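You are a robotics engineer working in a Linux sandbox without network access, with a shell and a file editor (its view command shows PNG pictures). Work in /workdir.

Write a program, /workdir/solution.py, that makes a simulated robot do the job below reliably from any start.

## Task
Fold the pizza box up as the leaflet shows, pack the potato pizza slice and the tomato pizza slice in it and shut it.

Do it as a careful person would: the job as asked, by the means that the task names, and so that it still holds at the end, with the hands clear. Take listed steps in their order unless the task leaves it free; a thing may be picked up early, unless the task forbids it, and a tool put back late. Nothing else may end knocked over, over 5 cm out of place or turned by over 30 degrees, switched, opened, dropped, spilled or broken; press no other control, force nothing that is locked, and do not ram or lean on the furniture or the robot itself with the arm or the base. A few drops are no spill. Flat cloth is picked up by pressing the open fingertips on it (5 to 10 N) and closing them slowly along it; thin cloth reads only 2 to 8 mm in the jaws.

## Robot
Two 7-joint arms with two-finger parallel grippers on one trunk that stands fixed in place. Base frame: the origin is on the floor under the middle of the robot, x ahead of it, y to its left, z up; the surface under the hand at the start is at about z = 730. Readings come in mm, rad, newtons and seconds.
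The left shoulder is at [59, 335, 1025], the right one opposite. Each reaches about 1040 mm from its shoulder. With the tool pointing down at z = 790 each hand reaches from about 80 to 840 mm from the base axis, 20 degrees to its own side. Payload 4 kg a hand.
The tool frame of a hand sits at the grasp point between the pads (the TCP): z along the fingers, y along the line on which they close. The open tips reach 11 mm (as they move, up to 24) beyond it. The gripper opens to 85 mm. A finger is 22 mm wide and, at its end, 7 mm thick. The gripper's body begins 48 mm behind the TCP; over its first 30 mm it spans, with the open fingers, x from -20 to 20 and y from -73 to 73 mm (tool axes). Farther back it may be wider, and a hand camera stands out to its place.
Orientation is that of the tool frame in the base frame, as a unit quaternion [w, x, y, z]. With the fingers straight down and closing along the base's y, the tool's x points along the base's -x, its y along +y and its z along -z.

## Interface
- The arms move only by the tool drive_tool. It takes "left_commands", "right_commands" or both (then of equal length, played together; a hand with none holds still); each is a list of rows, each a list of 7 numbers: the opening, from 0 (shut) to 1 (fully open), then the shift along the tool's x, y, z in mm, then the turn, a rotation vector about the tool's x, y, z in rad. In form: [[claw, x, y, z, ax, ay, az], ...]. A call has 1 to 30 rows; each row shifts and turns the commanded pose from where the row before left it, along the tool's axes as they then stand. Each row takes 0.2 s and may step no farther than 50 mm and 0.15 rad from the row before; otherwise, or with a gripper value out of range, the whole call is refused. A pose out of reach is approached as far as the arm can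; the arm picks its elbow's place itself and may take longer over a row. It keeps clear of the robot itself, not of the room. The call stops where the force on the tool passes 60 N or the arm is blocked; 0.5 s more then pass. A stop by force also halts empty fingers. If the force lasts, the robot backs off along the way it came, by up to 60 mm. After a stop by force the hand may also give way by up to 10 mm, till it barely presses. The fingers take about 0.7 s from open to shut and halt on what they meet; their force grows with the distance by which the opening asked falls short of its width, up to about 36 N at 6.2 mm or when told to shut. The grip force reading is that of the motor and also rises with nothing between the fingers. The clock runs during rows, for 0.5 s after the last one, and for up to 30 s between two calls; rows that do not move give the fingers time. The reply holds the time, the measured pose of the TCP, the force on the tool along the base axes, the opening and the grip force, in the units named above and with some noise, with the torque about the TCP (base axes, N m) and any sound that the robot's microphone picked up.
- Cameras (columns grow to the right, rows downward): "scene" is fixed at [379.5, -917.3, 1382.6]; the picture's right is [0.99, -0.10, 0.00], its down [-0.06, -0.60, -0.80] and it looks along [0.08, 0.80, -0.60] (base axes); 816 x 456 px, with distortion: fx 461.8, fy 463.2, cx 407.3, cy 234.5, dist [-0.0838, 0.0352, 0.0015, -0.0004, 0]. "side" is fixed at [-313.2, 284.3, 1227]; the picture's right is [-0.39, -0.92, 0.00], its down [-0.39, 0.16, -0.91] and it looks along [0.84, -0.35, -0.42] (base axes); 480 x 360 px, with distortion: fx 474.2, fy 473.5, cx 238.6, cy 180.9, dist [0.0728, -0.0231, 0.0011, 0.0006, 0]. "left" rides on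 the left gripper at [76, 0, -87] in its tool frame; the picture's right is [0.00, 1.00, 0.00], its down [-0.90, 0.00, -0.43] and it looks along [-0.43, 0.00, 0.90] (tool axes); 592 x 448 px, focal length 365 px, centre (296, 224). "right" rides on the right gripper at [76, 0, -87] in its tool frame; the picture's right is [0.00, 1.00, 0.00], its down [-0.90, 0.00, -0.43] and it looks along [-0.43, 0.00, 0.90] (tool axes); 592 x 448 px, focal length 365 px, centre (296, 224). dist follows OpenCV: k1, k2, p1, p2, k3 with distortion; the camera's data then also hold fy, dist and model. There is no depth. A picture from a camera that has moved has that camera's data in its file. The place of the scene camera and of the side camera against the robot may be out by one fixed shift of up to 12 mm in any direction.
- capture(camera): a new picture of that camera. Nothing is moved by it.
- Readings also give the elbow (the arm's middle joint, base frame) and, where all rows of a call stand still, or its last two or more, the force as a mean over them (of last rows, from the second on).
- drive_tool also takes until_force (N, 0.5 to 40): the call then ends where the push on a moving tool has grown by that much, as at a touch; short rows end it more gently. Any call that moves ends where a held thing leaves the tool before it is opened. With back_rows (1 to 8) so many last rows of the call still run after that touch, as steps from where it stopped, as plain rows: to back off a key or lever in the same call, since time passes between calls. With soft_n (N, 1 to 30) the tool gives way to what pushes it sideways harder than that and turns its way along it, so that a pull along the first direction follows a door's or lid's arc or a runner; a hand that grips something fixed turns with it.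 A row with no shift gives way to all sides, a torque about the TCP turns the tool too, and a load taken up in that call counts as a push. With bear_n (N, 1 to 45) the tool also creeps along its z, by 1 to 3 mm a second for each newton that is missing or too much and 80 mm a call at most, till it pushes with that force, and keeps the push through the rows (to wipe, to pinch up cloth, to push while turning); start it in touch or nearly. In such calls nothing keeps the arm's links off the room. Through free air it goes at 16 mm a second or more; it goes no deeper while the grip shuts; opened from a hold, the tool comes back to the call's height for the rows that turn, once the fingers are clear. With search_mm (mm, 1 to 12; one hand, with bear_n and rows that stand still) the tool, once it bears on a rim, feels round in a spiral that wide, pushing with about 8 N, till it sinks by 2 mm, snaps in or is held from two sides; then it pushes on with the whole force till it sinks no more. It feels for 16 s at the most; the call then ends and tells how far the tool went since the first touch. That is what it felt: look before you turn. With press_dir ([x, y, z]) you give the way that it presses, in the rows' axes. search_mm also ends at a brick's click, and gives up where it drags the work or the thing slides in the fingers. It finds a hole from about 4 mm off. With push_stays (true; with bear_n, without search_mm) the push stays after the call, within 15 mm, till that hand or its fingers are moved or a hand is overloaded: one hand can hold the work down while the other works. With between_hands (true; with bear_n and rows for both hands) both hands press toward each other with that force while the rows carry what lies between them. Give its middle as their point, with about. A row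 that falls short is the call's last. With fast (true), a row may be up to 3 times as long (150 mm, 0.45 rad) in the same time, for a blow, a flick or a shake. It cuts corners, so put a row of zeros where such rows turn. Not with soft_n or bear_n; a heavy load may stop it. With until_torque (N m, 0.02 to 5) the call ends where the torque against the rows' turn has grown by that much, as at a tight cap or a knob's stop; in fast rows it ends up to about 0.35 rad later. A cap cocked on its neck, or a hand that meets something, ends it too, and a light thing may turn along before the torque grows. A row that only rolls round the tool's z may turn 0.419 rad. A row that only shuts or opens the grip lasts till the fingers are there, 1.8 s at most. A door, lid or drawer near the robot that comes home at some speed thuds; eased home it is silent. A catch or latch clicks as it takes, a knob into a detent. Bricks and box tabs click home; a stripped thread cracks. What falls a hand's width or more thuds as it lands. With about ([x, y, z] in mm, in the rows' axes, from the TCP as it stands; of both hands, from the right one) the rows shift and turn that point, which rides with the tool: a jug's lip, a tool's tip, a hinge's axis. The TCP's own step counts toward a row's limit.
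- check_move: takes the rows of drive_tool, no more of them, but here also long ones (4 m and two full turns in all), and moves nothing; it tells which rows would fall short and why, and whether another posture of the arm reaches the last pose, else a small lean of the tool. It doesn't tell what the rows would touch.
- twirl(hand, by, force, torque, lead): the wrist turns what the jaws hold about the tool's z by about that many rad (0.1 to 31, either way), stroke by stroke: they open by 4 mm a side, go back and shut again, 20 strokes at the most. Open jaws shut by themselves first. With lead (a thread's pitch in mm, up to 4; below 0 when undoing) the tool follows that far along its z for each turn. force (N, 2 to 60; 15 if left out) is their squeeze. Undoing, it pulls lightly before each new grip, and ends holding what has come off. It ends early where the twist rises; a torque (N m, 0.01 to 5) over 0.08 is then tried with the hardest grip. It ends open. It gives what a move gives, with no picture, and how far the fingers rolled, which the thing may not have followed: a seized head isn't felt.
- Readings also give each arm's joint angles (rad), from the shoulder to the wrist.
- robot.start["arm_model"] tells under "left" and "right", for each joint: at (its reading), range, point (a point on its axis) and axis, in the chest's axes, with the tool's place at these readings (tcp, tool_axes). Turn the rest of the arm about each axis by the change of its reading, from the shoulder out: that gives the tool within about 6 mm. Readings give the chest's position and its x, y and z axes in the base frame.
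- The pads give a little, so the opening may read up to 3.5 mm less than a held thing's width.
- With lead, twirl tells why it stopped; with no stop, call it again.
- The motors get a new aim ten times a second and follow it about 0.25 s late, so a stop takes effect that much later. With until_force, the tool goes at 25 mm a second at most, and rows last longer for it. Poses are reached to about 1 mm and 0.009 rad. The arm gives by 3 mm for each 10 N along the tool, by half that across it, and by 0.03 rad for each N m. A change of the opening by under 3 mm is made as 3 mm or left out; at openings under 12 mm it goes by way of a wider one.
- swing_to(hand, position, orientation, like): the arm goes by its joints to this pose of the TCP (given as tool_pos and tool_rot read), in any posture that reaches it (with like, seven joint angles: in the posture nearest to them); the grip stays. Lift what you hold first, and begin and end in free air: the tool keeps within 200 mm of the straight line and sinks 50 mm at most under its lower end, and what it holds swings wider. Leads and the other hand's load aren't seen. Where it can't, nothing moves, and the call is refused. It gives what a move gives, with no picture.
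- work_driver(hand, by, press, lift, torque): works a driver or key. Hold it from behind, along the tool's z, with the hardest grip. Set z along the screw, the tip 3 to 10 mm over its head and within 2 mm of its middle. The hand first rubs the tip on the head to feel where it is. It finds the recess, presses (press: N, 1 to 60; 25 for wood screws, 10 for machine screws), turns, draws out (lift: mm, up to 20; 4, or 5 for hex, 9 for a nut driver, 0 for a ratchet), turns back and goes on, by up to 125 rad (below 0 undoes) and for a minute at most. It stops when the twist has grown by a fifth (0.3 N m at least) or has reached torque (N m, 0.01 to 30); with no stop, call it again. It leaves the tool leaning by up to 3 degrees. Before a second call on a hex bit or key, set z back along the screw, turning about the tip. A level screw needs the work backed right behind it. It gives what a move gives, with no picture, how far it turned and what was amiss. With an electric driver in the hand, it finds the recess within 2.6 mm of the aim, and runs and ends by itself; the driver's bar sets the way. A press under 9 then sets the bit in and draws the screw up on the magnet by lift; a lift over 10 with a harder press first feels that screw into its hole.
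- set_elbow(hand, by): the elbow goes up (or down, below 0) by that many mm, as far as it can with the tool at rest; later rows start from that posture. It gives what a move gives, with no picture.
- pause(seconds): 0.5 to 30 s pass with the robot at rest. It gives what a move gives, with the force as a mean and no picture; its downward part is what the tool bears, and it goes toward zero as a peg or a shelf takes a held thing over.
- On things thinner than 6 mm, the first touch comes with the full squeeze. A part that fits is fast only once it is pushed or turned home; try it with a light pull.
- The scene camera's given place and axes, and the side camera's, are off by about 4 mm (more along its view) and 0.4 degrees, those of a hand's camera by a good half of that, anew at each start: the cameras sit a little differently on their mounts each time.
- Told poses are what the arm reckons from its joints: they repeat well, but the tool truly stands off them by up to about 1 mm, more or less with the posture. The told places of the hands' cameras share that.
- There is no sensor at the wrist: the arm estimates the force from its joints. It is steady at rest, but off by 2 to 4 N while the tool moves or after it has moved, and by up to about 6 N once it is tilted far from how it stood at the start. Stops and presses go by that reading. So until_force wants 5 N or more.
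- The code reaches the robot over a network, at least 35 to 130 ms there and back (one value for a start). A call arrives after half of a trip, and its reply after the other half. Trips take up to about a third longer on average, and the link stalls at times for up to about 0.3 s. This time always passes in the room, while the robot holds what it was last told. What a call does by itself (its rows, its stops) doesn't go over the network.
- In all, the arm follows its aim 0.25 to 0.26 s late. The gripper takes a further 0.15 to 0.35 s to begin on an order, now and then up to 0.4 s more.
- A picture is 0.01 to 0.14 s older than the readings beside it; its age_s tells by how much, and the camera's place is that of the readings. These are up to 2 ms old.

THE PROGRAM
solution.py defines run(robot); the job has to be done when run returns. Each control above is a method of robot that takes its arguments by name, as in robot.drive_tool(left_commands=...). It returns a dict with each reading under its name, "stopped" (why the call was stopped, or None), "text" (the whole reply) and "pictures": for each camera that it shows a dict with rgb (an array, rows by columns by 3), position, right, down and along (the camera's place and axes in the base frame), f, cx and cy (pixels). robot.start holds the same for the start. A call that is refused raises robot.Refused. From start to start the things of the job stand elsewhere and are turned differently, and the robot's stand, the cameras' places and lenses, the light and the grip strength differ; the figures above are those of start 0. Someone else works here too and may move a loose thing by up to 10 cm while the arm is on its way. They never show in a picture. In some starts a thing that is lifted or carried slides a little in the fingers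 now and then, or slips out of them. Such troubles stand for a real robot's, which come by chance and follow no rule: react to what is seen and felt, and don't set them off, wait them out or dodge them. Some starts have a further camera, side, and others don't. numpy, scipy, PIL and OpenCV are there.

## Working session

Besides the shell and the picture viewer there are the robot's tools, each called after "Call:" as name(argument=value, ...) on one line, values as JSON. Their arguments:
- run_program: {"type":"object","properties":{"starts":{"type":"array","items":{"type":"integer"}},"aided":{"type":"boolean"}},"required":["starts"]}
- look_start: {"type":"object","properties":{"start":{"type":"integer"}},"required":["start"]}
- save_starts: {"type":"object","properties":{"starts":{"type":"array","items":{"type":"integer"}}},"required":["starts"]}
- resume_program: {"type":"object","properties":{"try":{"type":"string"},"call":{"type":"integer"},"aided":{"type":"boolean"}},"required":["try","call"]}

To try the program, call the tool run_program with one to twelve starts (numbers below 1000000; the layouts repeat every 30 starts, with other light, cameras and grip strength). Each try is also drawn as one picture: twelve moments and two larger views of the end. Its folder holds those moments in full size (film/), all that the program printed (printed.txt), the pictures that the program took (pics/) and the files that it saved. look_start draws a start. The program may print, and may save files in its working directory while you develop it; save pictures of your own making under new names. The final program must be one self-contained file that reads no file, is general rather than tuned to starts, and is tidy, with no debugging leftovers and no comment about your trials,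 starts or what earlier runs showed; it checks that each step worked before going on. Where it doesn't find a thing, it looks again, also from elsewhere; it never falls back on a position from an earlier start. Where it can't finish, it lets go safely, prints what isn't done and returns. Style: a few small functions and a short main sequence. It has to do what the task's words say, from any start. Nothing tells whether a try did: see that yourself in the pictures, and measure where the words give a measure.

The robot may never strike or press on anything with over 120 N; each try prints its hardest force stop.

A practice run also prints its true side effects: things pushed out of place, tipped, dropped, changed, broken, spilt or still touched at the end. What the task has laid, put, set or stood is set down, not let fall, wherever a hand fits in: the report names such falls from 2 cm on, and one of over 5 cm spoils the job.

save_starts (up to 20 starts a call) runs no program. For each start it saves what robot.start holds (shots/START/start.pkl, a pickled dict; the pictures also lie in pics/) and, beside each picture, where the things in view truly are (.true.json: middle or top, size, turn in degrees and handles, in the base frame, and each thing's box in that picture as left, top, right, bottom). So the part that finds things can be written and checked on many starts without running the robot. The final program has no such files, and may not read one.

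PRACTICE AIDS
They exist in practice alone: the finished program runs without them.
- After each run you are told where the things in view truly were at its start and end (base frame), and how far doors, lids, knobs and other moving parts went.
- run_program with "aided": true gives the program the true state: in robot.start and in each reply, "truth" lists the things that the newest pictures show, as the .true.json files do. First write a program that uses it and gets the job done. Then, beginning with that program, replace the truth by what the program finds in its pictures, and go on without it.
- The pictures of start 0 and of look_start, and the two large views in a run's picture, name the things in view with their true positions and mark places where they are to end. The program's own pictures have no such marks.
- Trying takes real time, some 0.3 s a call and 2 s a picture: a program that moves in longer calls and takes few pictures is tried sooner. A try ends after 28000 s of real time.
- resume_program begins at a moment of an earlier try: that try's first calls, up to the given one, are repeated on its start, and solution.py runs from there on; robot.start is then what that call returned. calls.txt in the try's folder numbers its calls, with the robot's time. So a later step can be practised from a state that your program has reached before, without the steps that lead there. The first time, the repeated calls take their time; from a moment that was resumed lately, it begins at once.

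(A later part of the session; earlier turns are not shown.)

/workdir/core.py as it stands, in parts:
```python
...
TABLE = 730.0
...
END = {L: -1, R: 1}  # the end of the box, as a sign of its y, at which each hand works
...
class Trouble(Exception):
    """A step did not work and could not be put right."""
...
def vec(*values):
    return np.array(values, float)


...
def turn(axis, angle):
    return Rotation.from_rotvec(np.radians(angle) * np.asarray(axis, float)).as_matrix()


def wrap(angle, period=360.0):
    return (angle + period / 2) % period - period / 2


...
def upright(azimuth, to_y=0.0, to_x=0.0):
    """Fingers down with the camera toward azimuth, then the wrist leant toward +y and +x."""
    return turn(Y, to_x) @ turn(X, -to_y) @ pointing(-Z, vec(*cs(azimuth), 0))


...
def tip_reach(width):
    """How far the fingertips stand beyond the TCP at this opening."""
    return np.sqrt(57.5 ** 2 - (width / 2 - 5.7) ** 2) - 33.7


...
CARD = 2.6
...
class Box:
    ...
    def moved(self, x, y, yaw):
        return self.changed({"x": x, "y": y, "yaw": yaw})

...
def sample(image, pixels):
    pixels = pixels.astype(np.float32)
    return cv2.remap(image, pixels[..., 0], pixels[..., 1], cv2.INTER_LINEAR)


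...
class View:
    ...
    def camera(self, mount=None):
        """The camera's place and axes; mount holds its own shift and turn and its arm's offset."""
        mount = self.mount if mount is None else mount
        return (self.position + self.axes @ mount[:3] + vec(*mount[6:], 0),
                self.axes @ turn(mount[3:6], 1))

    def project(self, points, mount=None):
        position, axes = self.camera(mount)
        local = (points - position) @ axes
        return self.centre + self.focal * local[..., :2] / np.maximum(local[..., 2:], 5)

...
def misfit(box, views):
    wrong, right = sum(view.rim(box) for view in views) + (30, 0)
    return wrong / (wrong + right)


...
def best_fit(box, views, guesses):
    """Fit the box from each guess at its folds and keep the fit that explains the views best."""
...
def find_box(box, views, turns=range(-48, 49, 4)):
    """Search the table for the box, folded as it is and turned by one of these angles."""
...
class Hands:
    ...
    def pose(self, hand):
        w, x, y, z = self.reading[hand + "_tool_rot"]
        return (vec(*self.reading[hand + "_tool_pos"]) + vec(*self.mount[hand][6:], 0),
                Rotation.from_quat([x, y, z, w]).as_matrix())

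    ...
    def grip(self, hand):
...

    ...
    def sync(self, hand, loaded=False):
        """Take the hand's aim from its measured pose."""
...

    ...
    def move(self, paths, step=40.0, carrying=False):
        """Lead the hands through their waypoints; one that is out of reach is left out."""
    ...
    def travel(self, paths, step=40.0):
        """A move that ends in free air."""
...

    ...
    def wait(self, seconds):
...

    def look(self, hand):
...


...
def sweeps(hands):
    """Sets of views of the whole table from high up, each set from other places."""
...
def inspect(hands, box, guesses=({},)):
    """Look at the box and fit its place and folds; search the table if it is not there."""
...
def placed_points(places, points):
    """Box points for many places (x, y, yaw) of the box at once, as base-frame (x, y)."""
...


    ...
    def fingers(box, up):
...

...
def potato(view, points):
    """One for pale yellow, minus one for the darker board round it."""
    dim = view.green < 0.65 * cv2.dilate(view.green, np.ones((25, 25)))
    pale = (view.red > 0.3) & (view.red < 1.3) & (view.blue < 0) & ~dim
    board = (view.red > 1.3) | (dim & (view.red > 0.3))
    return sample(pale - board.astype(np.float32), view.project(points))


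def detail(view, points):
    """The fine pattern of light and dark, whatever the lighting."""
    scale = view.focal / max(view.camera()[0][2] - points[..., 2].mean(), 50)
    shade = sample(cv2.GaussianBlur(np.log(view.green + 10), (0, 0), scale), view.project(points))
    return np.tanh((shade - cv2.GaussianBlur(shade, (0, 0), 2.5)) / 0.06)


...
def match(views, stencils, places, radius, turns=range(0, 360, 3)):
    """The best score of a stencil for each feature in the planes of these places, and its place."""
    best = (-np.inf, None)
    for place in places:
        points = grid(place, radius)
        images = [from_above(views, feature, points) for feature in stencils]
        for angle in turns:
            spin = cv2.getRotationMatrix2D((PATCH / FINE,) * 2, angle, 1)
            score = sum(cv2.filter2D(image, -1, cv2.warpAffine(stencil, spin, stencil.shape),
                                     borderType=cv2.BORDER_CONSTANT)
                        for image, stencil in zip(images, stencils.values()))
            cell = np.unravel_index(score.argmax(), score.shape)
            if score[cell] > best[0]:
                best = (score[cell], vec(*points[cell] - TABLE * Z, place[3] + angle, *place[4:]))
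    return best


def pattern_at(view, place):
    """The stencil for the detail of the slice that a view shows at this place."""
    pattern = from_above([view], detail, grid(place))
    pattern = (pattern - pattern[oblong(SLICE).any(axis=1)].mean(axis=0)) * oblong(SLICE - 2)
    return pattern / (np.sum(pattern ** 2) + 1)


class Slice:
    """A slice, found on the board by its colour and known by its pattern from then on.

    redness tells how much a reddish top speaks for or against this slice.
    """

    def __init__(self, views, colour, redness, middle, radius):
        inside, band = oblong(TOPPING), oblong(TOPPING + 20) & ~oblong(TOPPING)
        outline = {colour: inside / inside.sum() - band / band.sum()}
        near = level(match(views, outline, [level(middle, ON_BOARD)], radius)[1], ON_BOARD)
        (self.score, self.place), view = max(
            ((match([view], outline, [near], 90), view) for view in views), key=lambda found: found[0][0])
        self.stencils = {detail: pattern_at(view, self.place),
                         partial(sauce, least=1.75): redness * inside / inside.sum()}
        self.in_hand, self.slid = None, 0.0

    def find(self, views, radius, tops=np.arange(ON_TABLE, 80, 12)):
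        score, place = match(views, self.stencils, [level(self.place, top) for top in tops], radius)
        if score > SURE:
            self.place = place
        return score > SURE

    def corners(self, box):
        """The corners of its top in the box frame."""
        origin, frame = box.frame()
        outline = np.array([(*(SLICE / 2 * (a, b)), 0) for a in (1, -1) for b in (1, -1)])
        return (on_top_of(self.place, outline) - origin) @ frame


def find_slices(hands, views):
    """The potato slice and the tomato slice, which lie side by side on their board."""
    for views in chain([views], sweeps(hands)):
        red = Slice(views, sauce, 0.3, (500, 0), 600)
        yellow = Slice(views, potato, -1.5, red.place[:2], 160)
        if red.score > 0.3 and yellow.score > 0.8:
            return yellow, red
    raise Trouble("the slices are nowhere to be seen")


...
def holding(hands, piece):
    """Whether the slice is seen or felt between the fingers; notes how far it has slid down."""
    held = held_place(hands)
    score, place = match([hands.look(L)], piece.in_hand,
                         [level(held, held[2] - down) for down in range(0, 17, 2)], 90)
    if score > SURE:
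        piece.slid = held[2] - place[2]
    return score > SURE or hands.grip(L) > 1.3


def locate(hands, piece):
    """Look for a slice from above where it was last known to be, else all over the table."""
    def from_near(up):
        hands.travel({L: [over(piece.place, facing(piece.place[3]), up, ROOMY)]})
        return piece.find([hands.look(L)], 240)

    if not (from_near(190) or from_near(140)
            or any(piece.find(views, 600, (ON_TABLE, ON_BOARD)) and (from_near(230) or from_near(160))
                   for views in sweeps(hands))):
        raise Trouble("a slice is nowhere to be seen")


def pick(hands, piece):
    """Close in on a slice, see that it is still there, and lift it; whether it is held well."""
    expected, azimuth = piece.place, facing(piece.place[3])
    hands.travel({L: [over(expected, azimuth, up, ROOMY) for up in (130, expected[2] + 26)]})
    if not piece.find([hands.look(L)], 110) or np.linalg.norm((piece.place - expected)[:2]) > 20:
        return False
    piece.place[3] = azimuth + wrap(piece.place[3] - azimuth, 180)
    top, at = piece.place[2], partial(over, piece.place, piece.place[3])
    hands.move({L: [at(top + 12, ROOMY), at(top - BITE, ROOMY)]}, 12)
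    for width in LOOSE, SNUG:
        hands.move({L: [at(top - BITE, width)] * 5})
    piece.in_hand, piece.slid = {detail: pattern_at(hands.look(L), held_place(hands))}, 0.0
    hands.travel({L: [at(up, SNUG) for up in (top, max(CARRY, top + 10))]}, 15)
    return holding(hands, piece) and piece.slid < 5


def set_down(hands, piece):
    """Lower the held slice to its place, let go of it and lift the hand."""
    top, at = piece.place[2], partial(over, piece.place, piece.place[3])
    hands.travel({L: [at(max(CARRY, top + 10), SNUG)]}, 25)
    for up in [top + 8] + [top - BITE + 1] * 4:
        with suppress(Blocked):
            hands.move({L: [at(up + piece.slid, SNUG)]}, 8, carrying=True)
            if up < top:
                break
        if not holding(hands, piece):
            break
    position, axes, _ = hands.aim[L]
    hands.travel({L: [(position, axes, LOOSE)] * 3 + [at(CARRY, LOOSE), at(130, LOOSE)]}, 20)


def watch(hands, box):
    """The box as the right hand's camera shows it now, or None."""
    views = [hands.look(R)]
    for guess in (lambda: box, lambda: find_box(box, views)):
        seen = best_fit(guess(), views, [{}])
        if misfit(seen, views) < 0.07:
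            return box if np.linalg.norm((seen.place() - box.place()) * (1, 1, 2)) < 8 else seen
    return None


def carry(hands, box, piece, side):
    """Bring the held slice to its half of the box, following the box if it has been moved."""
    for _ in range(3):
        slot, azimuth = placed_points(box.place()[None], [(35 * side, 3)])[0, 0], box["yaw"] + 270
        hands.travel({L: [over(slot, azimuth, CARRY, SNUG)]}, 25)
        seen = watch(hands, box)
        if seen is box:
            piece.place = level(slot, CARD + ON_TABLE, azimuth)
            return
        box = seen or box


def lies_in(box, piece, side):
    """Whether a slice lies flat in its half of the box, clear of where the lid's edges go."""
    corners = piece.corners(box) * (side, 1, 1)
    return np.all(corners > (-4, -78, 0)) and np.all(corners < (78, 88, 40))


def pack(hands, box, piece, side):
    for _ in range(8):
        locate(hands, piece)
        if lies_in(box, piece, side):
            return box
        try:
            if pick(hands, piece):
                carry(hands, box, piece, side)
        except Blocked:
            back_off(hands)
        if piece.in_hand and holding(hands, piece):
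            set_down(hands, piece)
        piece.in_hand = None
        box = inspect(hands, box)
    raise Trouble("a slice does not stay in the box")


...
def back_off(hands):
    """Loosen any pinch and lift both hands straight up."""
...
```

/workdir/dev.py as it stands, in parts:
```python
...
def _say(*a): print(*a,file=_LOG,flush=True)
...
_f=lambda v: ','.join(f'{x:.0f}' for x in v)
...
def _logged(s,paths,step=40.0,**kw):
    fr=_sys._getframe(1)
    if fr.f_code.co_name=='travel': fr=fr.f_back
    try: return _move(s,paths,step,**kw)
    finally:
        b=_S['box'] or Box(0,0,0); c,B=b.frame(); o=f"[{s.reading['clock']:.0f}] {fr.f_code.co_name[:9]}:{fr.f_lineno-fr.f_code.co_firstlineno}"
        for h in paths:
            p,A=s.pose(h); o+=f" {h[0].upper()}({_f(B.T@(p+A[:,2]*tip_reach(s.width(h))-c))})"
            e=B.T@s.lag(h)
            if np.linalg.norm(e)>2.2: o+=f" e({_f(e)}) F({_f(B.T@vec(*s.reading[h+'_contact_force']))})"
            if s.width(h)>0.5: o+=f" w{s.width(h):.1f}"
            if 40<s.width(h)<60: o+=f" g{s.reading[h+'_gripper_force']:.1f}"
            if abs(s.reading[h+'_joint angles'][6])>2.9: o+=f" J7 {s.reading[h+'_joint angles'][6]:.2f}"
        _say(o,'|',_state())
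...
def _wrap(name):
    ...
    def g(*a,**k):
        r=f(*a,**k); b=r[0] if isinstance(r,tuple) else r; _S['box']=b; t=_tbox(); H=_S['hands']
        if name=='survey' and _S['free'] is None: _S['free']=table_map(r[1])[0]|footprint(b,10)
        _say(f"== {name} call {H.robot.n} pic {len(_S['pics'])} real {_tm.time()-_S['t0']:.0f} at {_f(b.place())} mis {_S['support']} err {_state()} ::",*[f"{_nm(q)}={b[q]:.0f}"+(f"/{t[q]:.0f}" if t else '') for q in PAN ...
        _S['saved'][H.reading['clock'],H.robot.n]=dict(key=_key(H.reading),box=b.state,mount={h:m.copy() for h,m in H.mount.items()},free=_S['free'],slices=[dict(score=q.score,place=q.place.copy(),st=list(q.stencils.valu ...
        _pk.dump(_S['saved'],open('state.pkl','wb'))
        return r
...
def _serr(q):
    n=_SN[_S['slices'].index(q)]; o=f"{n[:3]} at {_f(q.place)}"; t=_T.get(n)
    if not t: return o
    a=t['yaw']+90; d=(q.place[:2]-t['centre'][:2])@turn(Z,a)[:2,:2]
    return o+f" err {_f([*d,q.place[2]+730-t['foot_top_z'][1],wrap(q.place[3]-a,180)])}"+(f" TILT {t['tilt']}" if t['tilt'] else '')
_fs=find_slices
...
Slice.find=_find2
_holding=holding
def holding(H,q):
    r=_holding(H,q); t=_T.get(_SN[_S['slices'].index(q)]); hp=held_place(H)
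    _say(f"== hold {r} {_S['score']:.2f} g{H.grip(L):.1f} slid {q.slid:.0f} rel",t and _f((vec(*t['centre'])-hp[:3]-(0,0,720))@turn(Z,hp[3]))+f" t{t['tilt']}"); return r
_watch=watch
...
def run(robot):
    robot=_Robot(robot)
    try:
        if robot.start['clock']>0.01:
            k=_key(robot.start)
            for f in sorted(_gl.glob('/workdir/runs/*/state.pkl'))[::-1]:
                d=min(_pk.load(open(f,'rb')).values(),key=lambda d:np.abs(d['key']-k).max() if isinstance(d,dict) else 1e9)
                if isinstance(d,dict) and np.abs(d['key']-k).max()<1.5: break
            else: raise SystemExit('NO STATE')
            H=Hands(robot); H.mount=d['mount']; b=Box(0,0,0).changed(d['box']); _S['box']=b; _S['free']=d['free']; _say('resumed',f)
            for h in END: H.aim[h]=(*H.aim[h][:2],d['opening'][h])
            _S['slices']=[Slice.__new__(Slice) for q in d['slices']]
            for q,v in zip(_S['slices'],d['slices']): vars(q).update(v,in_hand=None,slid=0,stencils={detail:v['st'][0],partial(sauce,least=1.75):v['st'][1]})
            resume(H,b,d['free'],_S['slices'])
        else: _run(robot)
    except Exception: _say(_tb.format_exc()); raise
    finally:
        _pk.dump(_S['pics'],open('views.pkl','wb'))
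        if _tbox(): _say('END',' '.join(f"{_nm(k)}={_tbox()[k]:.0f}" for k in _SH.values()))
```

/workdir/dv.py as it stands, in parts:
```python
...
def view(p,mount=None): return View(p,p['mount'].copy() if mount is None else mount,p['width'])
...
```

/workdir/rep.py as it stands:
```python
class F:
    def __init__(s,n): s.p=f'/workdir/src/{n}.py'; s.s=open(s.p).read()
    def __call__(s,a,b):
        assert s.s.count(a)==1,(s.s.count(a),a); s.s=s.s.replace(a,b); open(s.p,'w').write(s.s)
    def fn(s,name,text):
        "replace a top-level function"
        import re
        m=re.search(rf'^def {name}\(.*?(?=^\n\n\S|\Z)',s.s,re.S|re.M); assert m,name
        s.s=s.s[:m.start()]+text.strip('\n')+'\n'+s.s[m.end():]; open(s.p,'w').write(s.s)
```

```bash
cd /workdir && cat > src/e_slices.py <<'E'


# ---------------------------------------------------------------- seeing the slices

SLICE = vec(130, 52)
TOPPING = vec(116, 48)
ON_TABLE, ON_BOARD = 22.0, 34.0  # heights of a slice's topping
TOPS = np.arange(ON_TABLE, 80, 12)
FINE = 2.0
PATCH = 80.0
SURE = 0.42  # the least score that counts as a match of a slice's pattern


class Place:
    """The middle of a slice's top, and its axes: along the slice, across it and up."""

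    def __init__(self, middle, axes):
        self.middle, self.axes = middle, axes
        self.top, self.heading = middle[2] - TABLE, np.degrees(np.arctan2(axes[1, 0], axes[0, 0]))

    def points(self, offsets):
        return self.middle + offsets @ self.axes.T

    def grid(self, radius=PATCH):
        steps = np.arange(-radius, radius + 1, FINE)
        return self.points(np.dstack(np.meshgrid(steps, steps, [0.0], indexing="ij")))

    def level_at(self, top):
        return level(self.middle, top, self.heading)

    def varied(self, rises, tilts):
        return [Place(self.middle + rise * Z, self.axes @ turn((roll, pitch, 0), 1))
                for rise, roll, pitch in product(rises, tilts, tilts)]


def level(middle, top, heading=0.0):
    return Place(vec(*middle[:2], TABLE + top), turn(Z, heading))


def oblong(size):
    return (np.abs(level((0, 0), 0).grid()[..., :2]) <= size / 2).all(axis=2)


def sauce(view, points, least=2.0):
    return sample((view.red > least).astype(np.float32), view.project(points))


def potato(view, points):
    """One for pale yellow, minus one for the darker board round it."""
    dim = view.green < 0.65 * cv2.dilate(view.green, np.ones((25, 25)))
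    pale = (view.red > 0.3) & (view.red < 1.3) & (view.blue < 0) & ~dim
    board = (view.red > 1.3) | (dim & (view.red > 0.3))
    return sample(pale - board.astype(np.float32), view.project(points))


def detail(view, points):
    """The fine pattern of light and dark, whatever the lighting."""
    scale = view.focal / max(view.camera()[0][2] - points[..., 2].mean(), 50)
    shade = sample(cv2.GaussianBlur(np.log(view.green + 10), (0, 0), scale), view.project(points))
    return np.tanh((shade - cv2.GaussianBlur(shade, (0, 0), 2.5)) / 0.06)


def from_above(views, feature, points):
    clear = [sample(view.clear.astype(np.float32), view.project(points)) for view in views]
    return (sum(part * feature(view, points) for part, view in zip(clear, views))
            / np.maximum(sum(clear), 1))


def match(views, stencils, places, radius, turns=range(0, 360, 3)):
    """The best score of a stencil for each feature in the planes of these places, and its place."""
    best = (-np.inf, None)
    for place in places:
        points = place.grid(radius)
        images = [from_above(views, feature, points) for feature in stencils]
        for angle in turns:
            spin = cv2.getRotationMatrix2D((PATCH / FINE,) * 2, angle, 1)
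            score = sum(cv2.filter2D(image, -1, cv2.warpAffine(stencil, spin, stencil.shape),
                                     borderType=cv2.BORDER_CONSTANT)
                        for image, stencil in zip(images, stencils.values()))
            cell = np.unravel_index(score.argmax(), score.shape)
            if score[cell] > best[0]:
                best = (score[cell], Place(points[cell], place.axes @ turn(Z, angle)))
    return best


def pattern_at(view, place):
    """The stencil for the detail of the slice that a view shows at this place."""
    pattern = from_above([view], detail, place.grid())
    pattern = (pattern - pattern[oblong(SLICE).any(axis=1)].mean(axis=0)) * oblong(SLICE - 2)
    return pattern / (np.sum(pattern ** 2) + 1)


class Slice:
    """A slice, found on the board by its colour and known by its pattern from then on.

    redness tells how much a reddish top speaks for or against this slice.
    """

    def __init__(self, views, colour, redness, middle, radius):
        inside, band = oblong(TOPPING), oblong(TOPPING + 20) & ~oblong(TOPPING)
        outline = {colour: inside / inside.sum() - band / band.sum()}
        near = match(views, outline, [level(middle, ON_BOARD)], radius)[1]
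        (self.score, self.place), view = max(
            ((match([view], outline, [near], 90), view) for view in views), key=lambda found: found[0][0])
        self.stencils = {detail: pattern_at(view, self.place),
                         partial(sauce, least=1.75): redness * inside / inside.sum()}
        self.in_hand, self.slid = None, 0.0

    def accept(self, score, place):
        if score > SURE:
            self.place = place
        return score > SURE

    def find(self, views, radius, tops=TOPS):
        """Search for it lying level, this far round where it was last known to be."""
        return self.accept(*match(views, self.stencils, map(self.place.level_at, tops), radius))

    def find_tilted(self, views):
        """Search for it propped on something, close to where it was last known to be."""
        turns = [angle + flip for angle in range(-30, 31, 3) for flip in (0, 180)]
        score, place = match(views, self.stencils,
                             self.place.level_at(0).varied(TOPS, range(-30, 31, 15)), 110, turns)
        for _ in range(2):
            score, place = match(views, self.stencils, place.varied((-4, 0, 4), (-5, 0, 5)), PATCH, (-2, 0, 2))
        return self.accept(score, place)

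    def corners(self, box):
        """The corners of its top in the box frame."""
        origin, frame = box.frame()
        outline = np.array([(*(SLICE / 2 * (a, b)), 0) for a in (1, -1) for b in (1, -1)])
        return (self.place.points(outline) - origin) @ frame


def find_slices(hands, views):
    """The potato slice and the tomato slice, which lie side by side on their board."""
    for views in chain([views], sweeps(hands)):
        red = Slice(views, sauce, 0.3, (500, 0), 600)
        yellow = Slice(views, potato, -1.5, red.place.middle, 160)
        if red.score > 0.3 and yellow.score > 0.8:
            return yellow, red
    raise Trouble("the slices are nowhere to be seen")


# ---------------------------------------------------------------- packing

ROOMY = 68.0  # an opening that clears a slice
LOOSE = 57.0  # an opening just wider than a slice
SNUG = 47.5  # an opening that holds a slice and leaves no dent
BITE = 19.0  # how far the fingertips reach down a slice's sides
CARRY = 70.0
GRASP = upright(0, 0, 10)  # the tool's axes in those of a slice


def astride(place, down, width):
    """The left hand's fingertips this far down the sides of a slice at this place."""
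    axes = place.axes @ GRASP
    return place.points(-down * Z) - tip_reach(width) * axes[:, 2], axes, width


def over(place, up, width):
    """The left hand's fingertips over a place, this high over the table."""
    return astride(place.level_at(up), 0, width)


def facing(place, heading=30):
    """The place, its ends swapped if that brings it nearer to a heading that suits the left wrist."""
    return Place(place.middle, place.axes @ turn(Z, 180 * (abs(wrap(place.heading - heading)) > 90)))


def held_place(hands):
    """The place of a slice that the left hand holds as it took it."""
    position, axes = hands.pose(L)
    frame = axes @ GRASP.T
    return Place(position + tip_reach(SNUG) * axes[:, 2] + BITE * frame[:, 2], frame)


def holding(hands, piece):
    """Whether the slice is seen or felt between the fingers; notes how far it has slid down."""
    held = held_place(hands)
    score, place = match([hands.look(L)], piece.in_hand, held.varied(range(0, -17, -2), [0]), 90)
    if score > SURE:
        piece.slid = (held.middle - place.middle) @ held.axes[:, 2]
    return score > SURE or hands.grip(L) > 1.3


def locate(hands, piece):
    """Look for a slice from above where it was last known to be, else all over the table."""
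    def from_near(up):
        hands.travel({L: [over(facing(piece.place), up, ROOMY)]})
        views = [hands.look(L)]
        return piece.find(views, 240) or piece.find_tilted(views)

    if not (from_near(190) or from_near(140)
            or any(piece.find(views, 600, (ON_TABLE, ON_BOARD)) and (from_near(230) or from_near(160))
                   for views in sweeps(hands))):
        raise Trouble("a slice is nowhere to be seen")


def pick(hands, piece):
    """Close in on a slice, see that it is still there, and lift it; whether it is held well."""
    expected = facing(piece.place)
    hands.travel({L: [over(expected, 130, ROOMY), astride(expected, -26, ROOMY)]})
    views = [hands.look(L)]
    if (not (piece.find(views, 110) or piece.find_tilted(views))
            or np.linalg.norm((piece.place.middle - expected.middle)[:2]) > 20):
        return False
    place = piece.place = facing(piece.place, expected.heading)
    hands.move({L: [astride(place, down, ROOMY) for down in (-12, BITE)]}, 12)
    for width in LOOSE, SNUG:
        hands.move({L: [astride(place, BITE, width)] * 5})
    piece.in_hand, piece.slid = {detail: pattern_at(hands.look(L), held_place(hands))}, 0.0
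    hands.travel({L: [astride(place, 0, SNUG), over(place, max(CARRY, place.top + 10), SNUG)]}, 15)
    return holding(hands, piece) and piece.slid < 5


def bring(hands, piece, waypoint, step):
    """Move the held slice; whether it got there. If it is lost, note where."""
    for _ in range(4):
        with suppress(Blocked):
            hands.move({L: [waypoint]}, step, carrying=True)
            return True
        if not holding(hands, piece):
            piece.place, piece.in_hand = held_place(hands), None
            break
    return False


def set_down(hands, piece):
    """Lower the held slice to its place, let go of it and lift the hand."""
    place = piece.place
    if bring(hands, piece, astride(place, -8 - piece.slid, SNUG), 8) and holding(hands, piece):
        bring(hands, piece, astride(place, BITE - 1 - piece.slid, SNUG), 8)
    position, axes, _ = hands.aim[L]
    hands.travel({L: [(position, axes, LOOSE)] * 3 + [over(place, up, LOOSE) for up in (CARRY, 130)]}, 20)


def watch(hands, box):
    """The box as the right hand's camera shows it now, or None."""
    views = [hands.look(R)]
    for guess in (lambda: box, lambda: find_box(box, views)):
        seen = best_fit(guess(), views, [{}])
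        if misfit(seen, views) < 0.07:
            return box if np.linalg.norm((seen.place() - box.place()) * (1, 1, 2)) < 8 else seen
    return None


def carry(hands, box, piece, side):
    """Bring the held slice to its half of the box, following the box if it has been moved."""
    for _ in range(3):
        middle = placed_points(box.place()[None], [(35 * side, 3)])[0, 0]
        slot = level(middle, CARD + ON_TABLE, box["yaw"] + 270)
        if not bring(hands, piece, over(slot, CARRY, SNUG), 25):
            return
        seen = watch(hands, box)
        if seen is box:
            piece.place = slot
            return
        box = seen or box
    bring(hands, piece, over(piece.place, CARRY, SNUG), 25)


def lies_in(box, piece, side):
    """Whether a slice lies flat in its half of the box, clear of where the lid's edges go."""
    corners = piece.corners(box) * (side, 1, 1)
    return np.all(corners > (-4, -78, 0)) and np.all(corners < (78, 88, 40))


def pack(hands, box, piece, side):
    for _ in range(8):
        locate(hands, piece)
        if lies_in(box, piece, side):
            return box
        try:
            if pick(hands, piece):
                carry(hands, box, piece, side)
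        except Blocked:
            back_off(hands)
        if piece.in_hand and holding(hands, piece):
            set_down(hands, piece)
        piece.in_hand = None
        box = inspect(hands, box)
    raise Trouble("a slice does not stay in the box")
E
python3 - <<'E'
from rep import F
F('a_base')("from itertools import chain","from itertools import chain, product")
E
grep -n "astride" src/d_steps.py | head -3; diff <(sed -n '/^def set_down/,/^def watch/p' src_v2/e_slices.py) <(sed -n '/^def set_down/,/^def watch/p' src/e_slices.py)
```

```text
155:    def astride(inward, up, width, lean=15):
162:    hands.move({L: [astride(6, 30, 20, 0)] * 3 + [astride(8, 22, 20, 5), astride(8, 14, 20)]}, 5)
163:    hands.move({L: [astride(4, 14, 0)] * 7 + [astride(4, 14, 18)] * 4 + [astride(4, 9, 18)] * 2
3,11c3,5
<     top, at = piece.place[2], partial(over, piece.place, piece.place[3])
<     hands.travel({L: [at(max(CARRY, top + 10), SNUG)]}, 25)
<     for up in [top + 8] + [top - BITE + 1] * 4:
<         with suppress(Blocked):
<             hands.move({L: [at(up + piece.slid, SNUG)]}, 8, carrying=True)
<             if up < top:
<                 break
<         if not holding(hands, piece):
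<             break
---
>     place = piece.place
>     if bring(hands, piece, astride(place, -8 - piece.slid, SNUG), 8) and holding(hands, piece):
>         bring(hands, piece, astride(place, BITE - 1 - piece.slid, SNUG), 8)
13c7
<     hands.travel({L: [(position, axes, LOOSE)] * 3 + [at(CARRY, LOOSE), at(130, LOOSE)]}, 20)
---
>     hands.travel({L: [(position, axes, LOOSE)] * 3 + [over(place, up, LOOSE) for up in (CARRY, 130)]}, 20)
```

```bash
cd /workdir && python3 - <<'E'
from rep import F
import re
p='src/e_slices.py'; s=open(p).read(); s=s.replace('astride(','gripping('); open(p,'w').write(s)
f=F('e_slices')
f('''    """Whether the slice is seen or felt between the fingers; notes how far it has slid down."""
    held = held_place(hands)
    score, place = match([hands.look(L)], piece.in_hand, held.varied(range(0, -17, -2), [0]), 90)
    if score > SURE:
        piece.slid = (held.middle - place.middle) @ held.axes[:, 2]
    return score > SURE or hands.grip(L) > 1.3
''','''    """Whether the slice is seen or felt in the fingers; notes how far it slid or where it fell."""
    held = held_place(hands)
    score, place = match([hands.look(L)], piece.in_hand, held.varied(range(0, -17, -2), [0]), PATCH,
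                         range(-9, 10, 3))
    if score > SURE:
        piece.slid = (held.middle - place.middle) @ held.axes[:, 2]
    elif hands.grip(L) < 1.3:
        piece.place = held
    return piece.place is not held
''')
a=s=open(p).read()
i=s.index('def bring('); j=s.index('def watch(')
s=s[:i]+'''def bring(hands, piece, waypoint, step):
    """Move the held slice; whether it got there."""
    for _ in range(4):
        with suppress(Blocked):
            hands.move({L: [waypoint]}, step, carrying=True)
            hands.sync(L, loaded=True)
            return True
        if not holding(hands, piece):
            break
    return False


def set_down(hands, piece):
    """Lower the held slice to its place, looking on the way how it sits in the fingers."""
    place = piece.place
    if (bring(hands, piece, over(place, max(CARRY, place.top + 10), SNUG), 25)
            and bring(hands, piece, gripping(place, -8 - piece.slid, SNUG), 8) and holding(hands, piece)):
        bring(hands, piece, gripping(place, BITE - 1 - piece.slid, SNUG), 8)


def let_go(hands):
    (position, axes, _), held = hands.aim[L], held_place(hands)
    hands.travel({L: [(position, axes, LOOSE)] * 3 + [gripping(held, -40, LOOSE), over(held, 130, LOOSE)]}, 20)


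'''+s[j:]
open(p,'w').write(s)
f=F('e_slices')
f('''        box = seen or box
    bring(hands, piece, over(piece.place, CARRY, SNUG), 25)
''','''        box = seen or box
''')
f('''        if piece.in_hand and holding(hands, piece):
            set_down(hands, piece)
        piece.in_hand = None
''','''        if piece.in_hand:
            if holding(hands, piece):
                set_down(hands, piece)
            let_go(hands)
            piece.in_hand = None
''')
# dev wrapper
s=open('dev.py').read()
s=s.replace("place=q.place.copy()","place=vec(*q.place.middle[:2],q.place.top,q.place.heading)")
s=s.replace('''o=f"{n[:3]} at {_f(q.place)}"; t=_T.get(n)''','''P=q.place; o=f"{n[:3]} at {_f([*P.middle[:2],P.top,*Rotation.from_matrix(P.axes).as_euler('ZYX',degrees=True)])}"; t=_T.get(n)''')
s=s.replace('''d=(q.place[:2]-t['centre'][:2])@turn(Z,a)[:2,:2]''','''d=(P.points(-12*Z)-t['centre'])@turn(Z,a)''')
s=s.replace('''[*d,q.place[2]+730-t['foot_top_z'][1],wrap(q.place[3]-a,180)]''','''[*d,wrap(P.heading-a,180)]''')
s=s.replace('''_f((vec(*t['centre'])-hp[:3]-(0,0,720))@turn(Z,hp[3]))''','''_f((vec(*t['centre'])-hp.points(-10*Z))@hp.axes)''')
s=s.replace("vars(q).update(v,in_hand=None","vars(q).update(v,place=level(v['place'],*v['place'][2:4]),in_hand=None")
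s=s.replace('''_holding=holding''','''_findt=Slice.find_tilted
def _findt2(s,*a,**k):
    t0=_tm.time(); r=_findt(s,*a,**k); _say(f"== findT pic {len(_S['pics'])} {_S['score']:.2f} ({_tm.time()-t0:.0f}s)",_serr(s)); return r
Slice.find_tilted=_findt2
_holding=holding''')
s=s.replace("if fr.f_code.co_name=='travel': fr=fr.f_back","if fr.f_code.co_name in ('travel','bring'): fr=fr.f_back")
open('dev.py','w').write(s)
E
cat > x10.py <<'E'

_bring=bring
_DROPS=eval(open('/workdir/x10.par').read())
def bring(H,piece,waypoint,step):
    if _sys._getframe(1).f_code.co_name=='carry' and _DROPS:
        d=_DROPS.pop(0)
        if d is not None:
            p,A,w=H.aim[L]; n=np.linalg.norm(waypoint[0]-p); part=d if d<=1 else max(0,1-d/n)
            spin=Rotation.from_matrix(A.T@waypoint[1]).as_rotvec()
            q=(p+part*(waypoint[0]-p),A@Rotation.from_rotvec(part*spin).as_matrix())
            H.travel({L:[(*q,SNUG)]},25); H.travel({L:[(*q,60)]*3}); H.wait(1); _say('#### DROP',d,'at',_f(held_place(H).middle))
            if not holding(H,piece): return False
    return _bring(H,piece,waypoint,step)
def resume(H,box,free,slices):
    try:
        for piece, side in zip(slices, (1, -1)):
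            box = pack(H, box, piece, side)
    except Trouble as t: _say('TROUBLE',t)
E
echo "[0.2,140,None,0.15,90]" > x10.par; ./build x10.py
```

```text
1373 core.py
```

Call:
resume_program(try="082_start126", call=208, aided=true)

```text
start 126: the program ran to its end; ended at 732 s after 142 calls; force stops 0; side effects: none; picture: runs/084_start126/film.png
truly, at the start (base frame, mm): pizza box middle [377.0, -134.0, 731.0], turned 169.0 degrees; potato pizza slice middle [356.0, 158.0, 754.0], turned 47.0 degrees; pizza box inside top [377.0, -135.0, 733.0], turned 169.0 degrees; tomato pizza slice middle [420.0, 221.0, 754.0], turned 42.0 degrees; pizza box left side middle [487.0, -154.0, 731.0], turned to 0.0 degrees (shut 90.0, open 0.0); small serving board middle [388.0, 190.0, 736.0], turned 45.0 degrees; pizza box left front ear middle [508.0, -39.0, 731.0], turned to -0.0 degrees (shut 90.0, open 0.0); pizza box front wall middle [399.0, -19.0, 731.0], turned to -0.0 degrees (shut 90.0, open 0.0); pizza box leaflet middle [698.0, -151.0, 863.0], turned -83.0 degrees; pizza box wall top middle [404.0, 9.0, 731.0], turned to -0.0 degrees (shut 90.0, open 0.0); pizza box left back ear middle [465.0, -268.0, 731.0], turned to 0.0 degrees (shut 90.0, open 0.0); pizza box back wall middle [355.0, -248.0, 731.0], turned to -0.0 degrees (shut 90.0, open 0.0); pizza box inner wall middle [409.0, 37.0, 731.0], turned to 0.0 degrees (shut 90.0, open 0.0); pizza box right side middle [267.0, -113.0, 731.0], turned to 0.0 degrees (shut 90.0, open 0.0); pizza box right front ear middle [289.0, 3.0, 731.0], turned to -0.0 degrees (shut 90.0, open 0.0); pizza box right back ear middle [246.0, -227.0, 731.0], turned to 0.0 degrees (shut 90.0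, open 0.0)
truly, at the end (base frame, mm): pizza box middle [431.0, -205.0, 731.0], turned 175.0 degrees; potato pizza slice middle [395.0, -206.0, 745.0], turned 174.0 degrees; pizza box inside top [430.0, -206.0, 733.0], turned 175.0 degrees; tomato pizza slice middle [444.0, -137.0, 790.0], turned 168.0 degrees; pizza box wall top middle [439.0, -116.0, 781.0], turned to 91.6 degrees (shut 90.0, open 0.0); pizza box front wall middle [439.0, -113.0, 757.0], turned to 89.4 degrees (shut 90.0, open 0.0); pizza box inner wall middle [439.0, -120.0, 757.0], turned to 87.6 degrees (shut 90.0, open 0.0); pizza box left front ear middle [496.0, -122.0, 757.0], turned to 89.6 degrees (shut 90.0, open 0.0); pizza box right front ear middle [382.0, -111.0, 757.0], turned to 89.6 degrees (shut 90.0, open 0.0); pizza box left side middle [517.0, -213.0, 757.0], turned to 89.4 degrees (shut 90.0, open 0.0); pizza box right side middle [344.0, -196.0, 757.0], turned to 89.4 degrees (shut 90.0, open 0.0); pizza box lid flap middle [405.0, -471.0, 882.0], turned to 58.9 degrees (shut 90.0, open 0.0); pizza box left back ear middle [481.0, -299.0, 757.0], turned to 87.7 degrees (shut 90.0, open 0.0); pizza box right back ear middle [364.0, -288.0, 757.0], turned to 87.9 degrees (shut 90.0, open 0.0); pizza box leaflet middle [698.0, -151.0, 863.0], turned -83.0 degrees; pizza box back wall middle [420.0, -318.0, 742.0], turned to 25.1 degrees (shut 90.0, open 0.0)
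truly, parts that move: pizza box left side turns from 90 (shut) to 0 (open) degrees: 0 at the start, 0 to 142.6 on the way, 89.4 at the end; pizza box left front ear turns from 90 (shut) to 0 (open) degrees: -0 at the start, -16.8 to 160.9 on the way, 89.6 at the end; pizza box front wall turns from 90 (shut) to 0 (open) degrees: -0 at the start, -0.4 to 90.6 on the way, 89.4 at the end; pizza box wall top turns from 90 (shut) to 0 (open) degrees: -0 at the start, -1.3 to 94 on the way, 91.6 at the end; pizza box left back ear turns from 90 (shut) to 0 (open) degrees: 0 at the start, -16.7 to 161.7 on the way, 87.7 at the end; pizza box back wall turns from 90 (shut) to 0 (open) degrees: -0 at the start, -1.8 to 90.5 on the way, 25.1 at the end; pizza box inner wall turns from 90 (shut) to 0 (open) degrees: 0 at the start, 0 to 150.7 on the way, 87.6 at the end; pizza box right side turns from 90 (shut) to 0 (open) degrees: 0 at the start, 0 to 142.7 on the way, 89.4 at the end
```

```bash
cd /workdir && cat > sl <<'E'
#!/bin/bash
for f in runs/$1*/log.txt; do echo "# $f"; grep -v -E 'go_to_vie|sweeps|from_near|== watch same|^END' $f | sed -E 's/ ::.*//; s/\| [-0-9,]+$//' | cut -c1-130; done
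E
chmod +x sl; ./sl 084
```

```text
# runs/084_start126/log.txt
resumed /workdir/runs/082_start126/state.pkl
== find pic 1 call 2 0.90 pot at 360,158,34,-42,0,0 err -3,-3,-2,1
[481] pick:3 L(109,-357,61) w68.4 
== find pic 2 call 4 0.75 pot at 360,158,34,-42,0,0 err -3,-3,-2,1
[485] pick:9 L(110,-357,15) w68.4 
[487] pick:11 L(110,-357,15) w57.6 g0.1 
[488] pick:11 L(109,-357,15) w48.1 g1.8 
[490] pick:13 L(110,-356,71) w48.1 g1.0 
== hold True 0.80 g1.0 slid 0 rel -3,0,-0 t0
[492] bring:7 L(96,-284,70) w48.1 g1.8 
[493] bring:7 L(95,-285,73) w59.9 g0.0 
#### DROP 0.2 at 366,85,820
== hold False 0.18 g0.1 slid 0 rel -6,-10,-59 t10
== hold False 0.18 g0.1 slid 0 rel -6,-10,-59 t10
[497] let_go:2 L(97,-285,130) w56.9 g0.0 
== inspect call 19 pic 8 real 1042 at 434,-208,174 mis 0.003 err 1,-1,-0
== find pic 9 call 21 0.65 pot at 356,78,22,-20,0,0 err 2,0,-11,1 TILT 10
[512] pick:3 L(105,-276,48) w68.0 
== find pic 10 call 23 0.40 pot at 356,78,22,-20,0,0 err 2,0,-11,1 TILT 10
== findT pic 10 0.69 (20s) pot at 358,77,30,-21,-5,10 err -1,-2,-3,0 TILT 10
[536] pick:9 L(101,-278,12) w68.0 
[538] pick:11 L(101,-279,11) w56.9 g0.0 
[539] pick:11 L(101,-278,12) w46.4 g2.2 
[541] pick:13 L(103,-276,70) w46.4 g2.7 
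== hold True 0.65 g2.7 slid 0 rel -0,-0,0 t0
[544] bring:7 L(70,-134,69) w46.4 g1.7 
[545] bring:7 L(69,-136,72) w59.9 g0.0 
#### DROP 140 at 378,-66,819
== hold False 0.21 g0.1 slid 0 rel -3,3,-67 t0
== hold False 0.21 g0.1 slid 0 rel -3,3,-67 t0
[550] let_go:2 L(70,-135,131) w57.2 g0.1 
== inspect call 38 pic 16 real 1158 at 433,-207,174 mis 0.023 err 0,-0,-0
== find pic 17 call 40 0.75 pot at 374,-63,22,32,0,0 err -1,-1,-2,2
[559] pick:3 L(73,-138,48) w67.7 
== find pic 18 call 42 0.67 pot at 373,-62,22,32,0,0 err -1,-3,-2,2
[564] pick:9 L(74,-138,7) e(-0,1,4) F(3,-1,10) w68.0 
[565] pick:11 L(72,-138,6) e(-2,1,3) F(-0,1,7) w57.6 g1.6 
[567] pick:11 L(74,-139,4) w48.4 g2.3 
[569] pick:13 L(75,-139,71) w48.1 g1.8 
== hold True 0.69 g1.8 slid 2 rel -2,0,-1 t1
[571] bring:9 L(35,4,69) w48.1 g1.9 
== hold True 0.66 g1.9 slid 2 rel -2,0,-0 t1
[573] bring:9 L(34,3,71) w48.1 g1.6 
[574] bring:9 L(35,2,34) w48.1 g1.5 
== hold True 0.62 g1.5 slid 2 rel -2,-0,-1 t1
[576] bring:9 L(36,3,10) w48.1 g1.4 
[579] let_go:2 L(35,3,129) w56.9 g0.2 
== inspect call 59 pic 25 real 1225 at 432,-207,175 mis 0.003 err 1,0,0
== find pic 26 call 61 0.86 pot at 394,-207,22,84,0,0 err -1,-2,-5,-1
== find pic 27 call 63 1.12 tom at 422,222,34,132,0,0 err -1,-2,-2,0
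[601] pick:3 L(49,-427,60) w68.0 
== find pic 28 call 65 1.09 tom at 422,222,34,132,0,0 err -1,-2,-2,0
[604] pick:9 L(49,-426,15) w68.0 
[606] pick:11 L(49,-426,15) w56.9 g0.1 
[608] pick:11 L(49,-426,16) w46.4 g2.6 
[609] pick:13 L(49,-426,70) w46.1 g1.6 
== hold True 0.87 g1.6 slid 0 rel -1,1,-1 t0
   ! stopped in row 3 (left hand): the held thing left the tool
[612] bring:7 L(38,-362,71) w46.4 g2.0 
[613] bring:7 L(38,-361,73) w59.9 g0.0 
#### DROP 0.15 at 427,157,819
== hold False 0.22 g0.1 slid 0 rel -1,-0,-55 t0
== hold False 0.22 g0.1 slid 0 rel -1,-0,-55 t0
[617] let_go:2 L(38,-361,130) w57.2 g0.0 
== inspect call 81 pic 34 real 1297 at 431,-207,175 mis 0.003 err 0,-0,0
== find pic 35 call 83 1.10 tom at 428,158,34,152,0,0 err -1,-2,-2,-0
[632] pick:3 L(38,-364,59) w67.7 
== find pic 36 call 85 1.06 tom at 428,158,34,152,0,0 err -1,-2,-2,-0
[637] pick:9 L(37,-364,15) w67.7 
[638] pick:11 L(36,-364,15) w56.9 g0.1 
[640] pick:11 L(36,-364,16) w48.4 g1.1 
[642] pick:13 L(36,-364,71) w48.1 g1.8 
== hold True 0.90 g1.8 slid 0 rel -1,0,-0 t0
[645] bring:7 L(-16,-86,71) w48.1 g1.0 
[646] bring:7 L(-17,-86,72) w59.9 g0.4 
#### DROP 90 at 456,-123,819
== hold False 0.27 g0.6 slid 0 rel -9,-4,-17 t23
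== hold False 0.27 g0.6 slid 0 rel -9,-4,-17 t23
[650] let_go:2 L(-18,-85,131) w57.2 g0.0 
== inspect call 100 pic 42 real 1366 at 431,-207,175 mis 0.030 err 0,0,0
== find pic 43 call 102 0.68 tom at 438,-159,22,-114,0,0 err 26,-4,-50,-0 TILT 21
[661] pick:3 L(-3,-48,50) w68.8 
== find pic 44 call 104 0.52 tom at 436,-183,22,-120,0,0 err 48,4,-50,-6 TILT 21
== inspect call 107 pic 46 real 1392 at 432,-207,175 mis 0.031 err 1,0,0
== find pic 47 call 109 0.66 tom at 443,-147,22,-114,0,0 err 13,-4,-50,-0 TILT 21
[675] pick:3 L(-6,-61,49) w67.7 
== find pic 48 call 111 0.46 tom at 458,-128,58,-120,0,0 err -10,2,-14,-6 TILT 21
== inspect call 114 pic 50 real 1418 at 431,-205,174 mis 0.031 err 0,0,-0
== find pic 51 call 116 0.69 tom at 438,-158,22,-114,0,0 err 25,-4,-50,-1 TILT 21
[689] pick:3 L(-3,-47,48) w68.0 
== find pic 52 call 118 0.54 tom at 436,-181,22,-120,0,0 err 48,3,-50,-7 TILT 21
== inspect call 121 pic 54 real 1440 at 431,-204,174 mis 0.034 err 0,1,-0
== find pic 55 call 123 0.73 tom at 439,-148,22,-108,0,0 err 14,-6,-50,1 TILT 20
[701] pick:3 L(-2,-57,50) w67.7 
== find pic 56 call 125 0.45 tom at 434,-191,22,-117,0,0 err 56,3,-50,-8 TILT 20
== inspect call 128 pic 58 real 1462 at 431,-205,174 mis 0.033 err 0,0,-0
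== find pic 59 call 130 0.63 tom at 436,-147,22,-102,0,0 err 13,-7,-50,1 TILT 20
[716] pick:3 L(1,-58,48) w68.0 
== find pic 60 call 132 0.46 tom at 448,-127,58,-108,0,0 err -11,1,-14,-5 TILT 20
== inspect call 135 pic 62 real 1490 at 431,-205,174 mis 0.037 err 0,0,1
== find pic 63 call 137 0.72 tom at 435,-161,22,-102,0,0 err 25,-3,-50,-0 TILT 20
[728] pick:3 L(1,-44,48) w68.0 
== find pic 64 call 139 0.50 tom at 435,-183,22,-108,0,0 err 47,1,-50,-6 TILT 20
== inspect call 142 pic 66 real 1515 at 432,-205,174 mis 0.038 err 1,-0,1
TROUBLE a slice does not stay in the box
```

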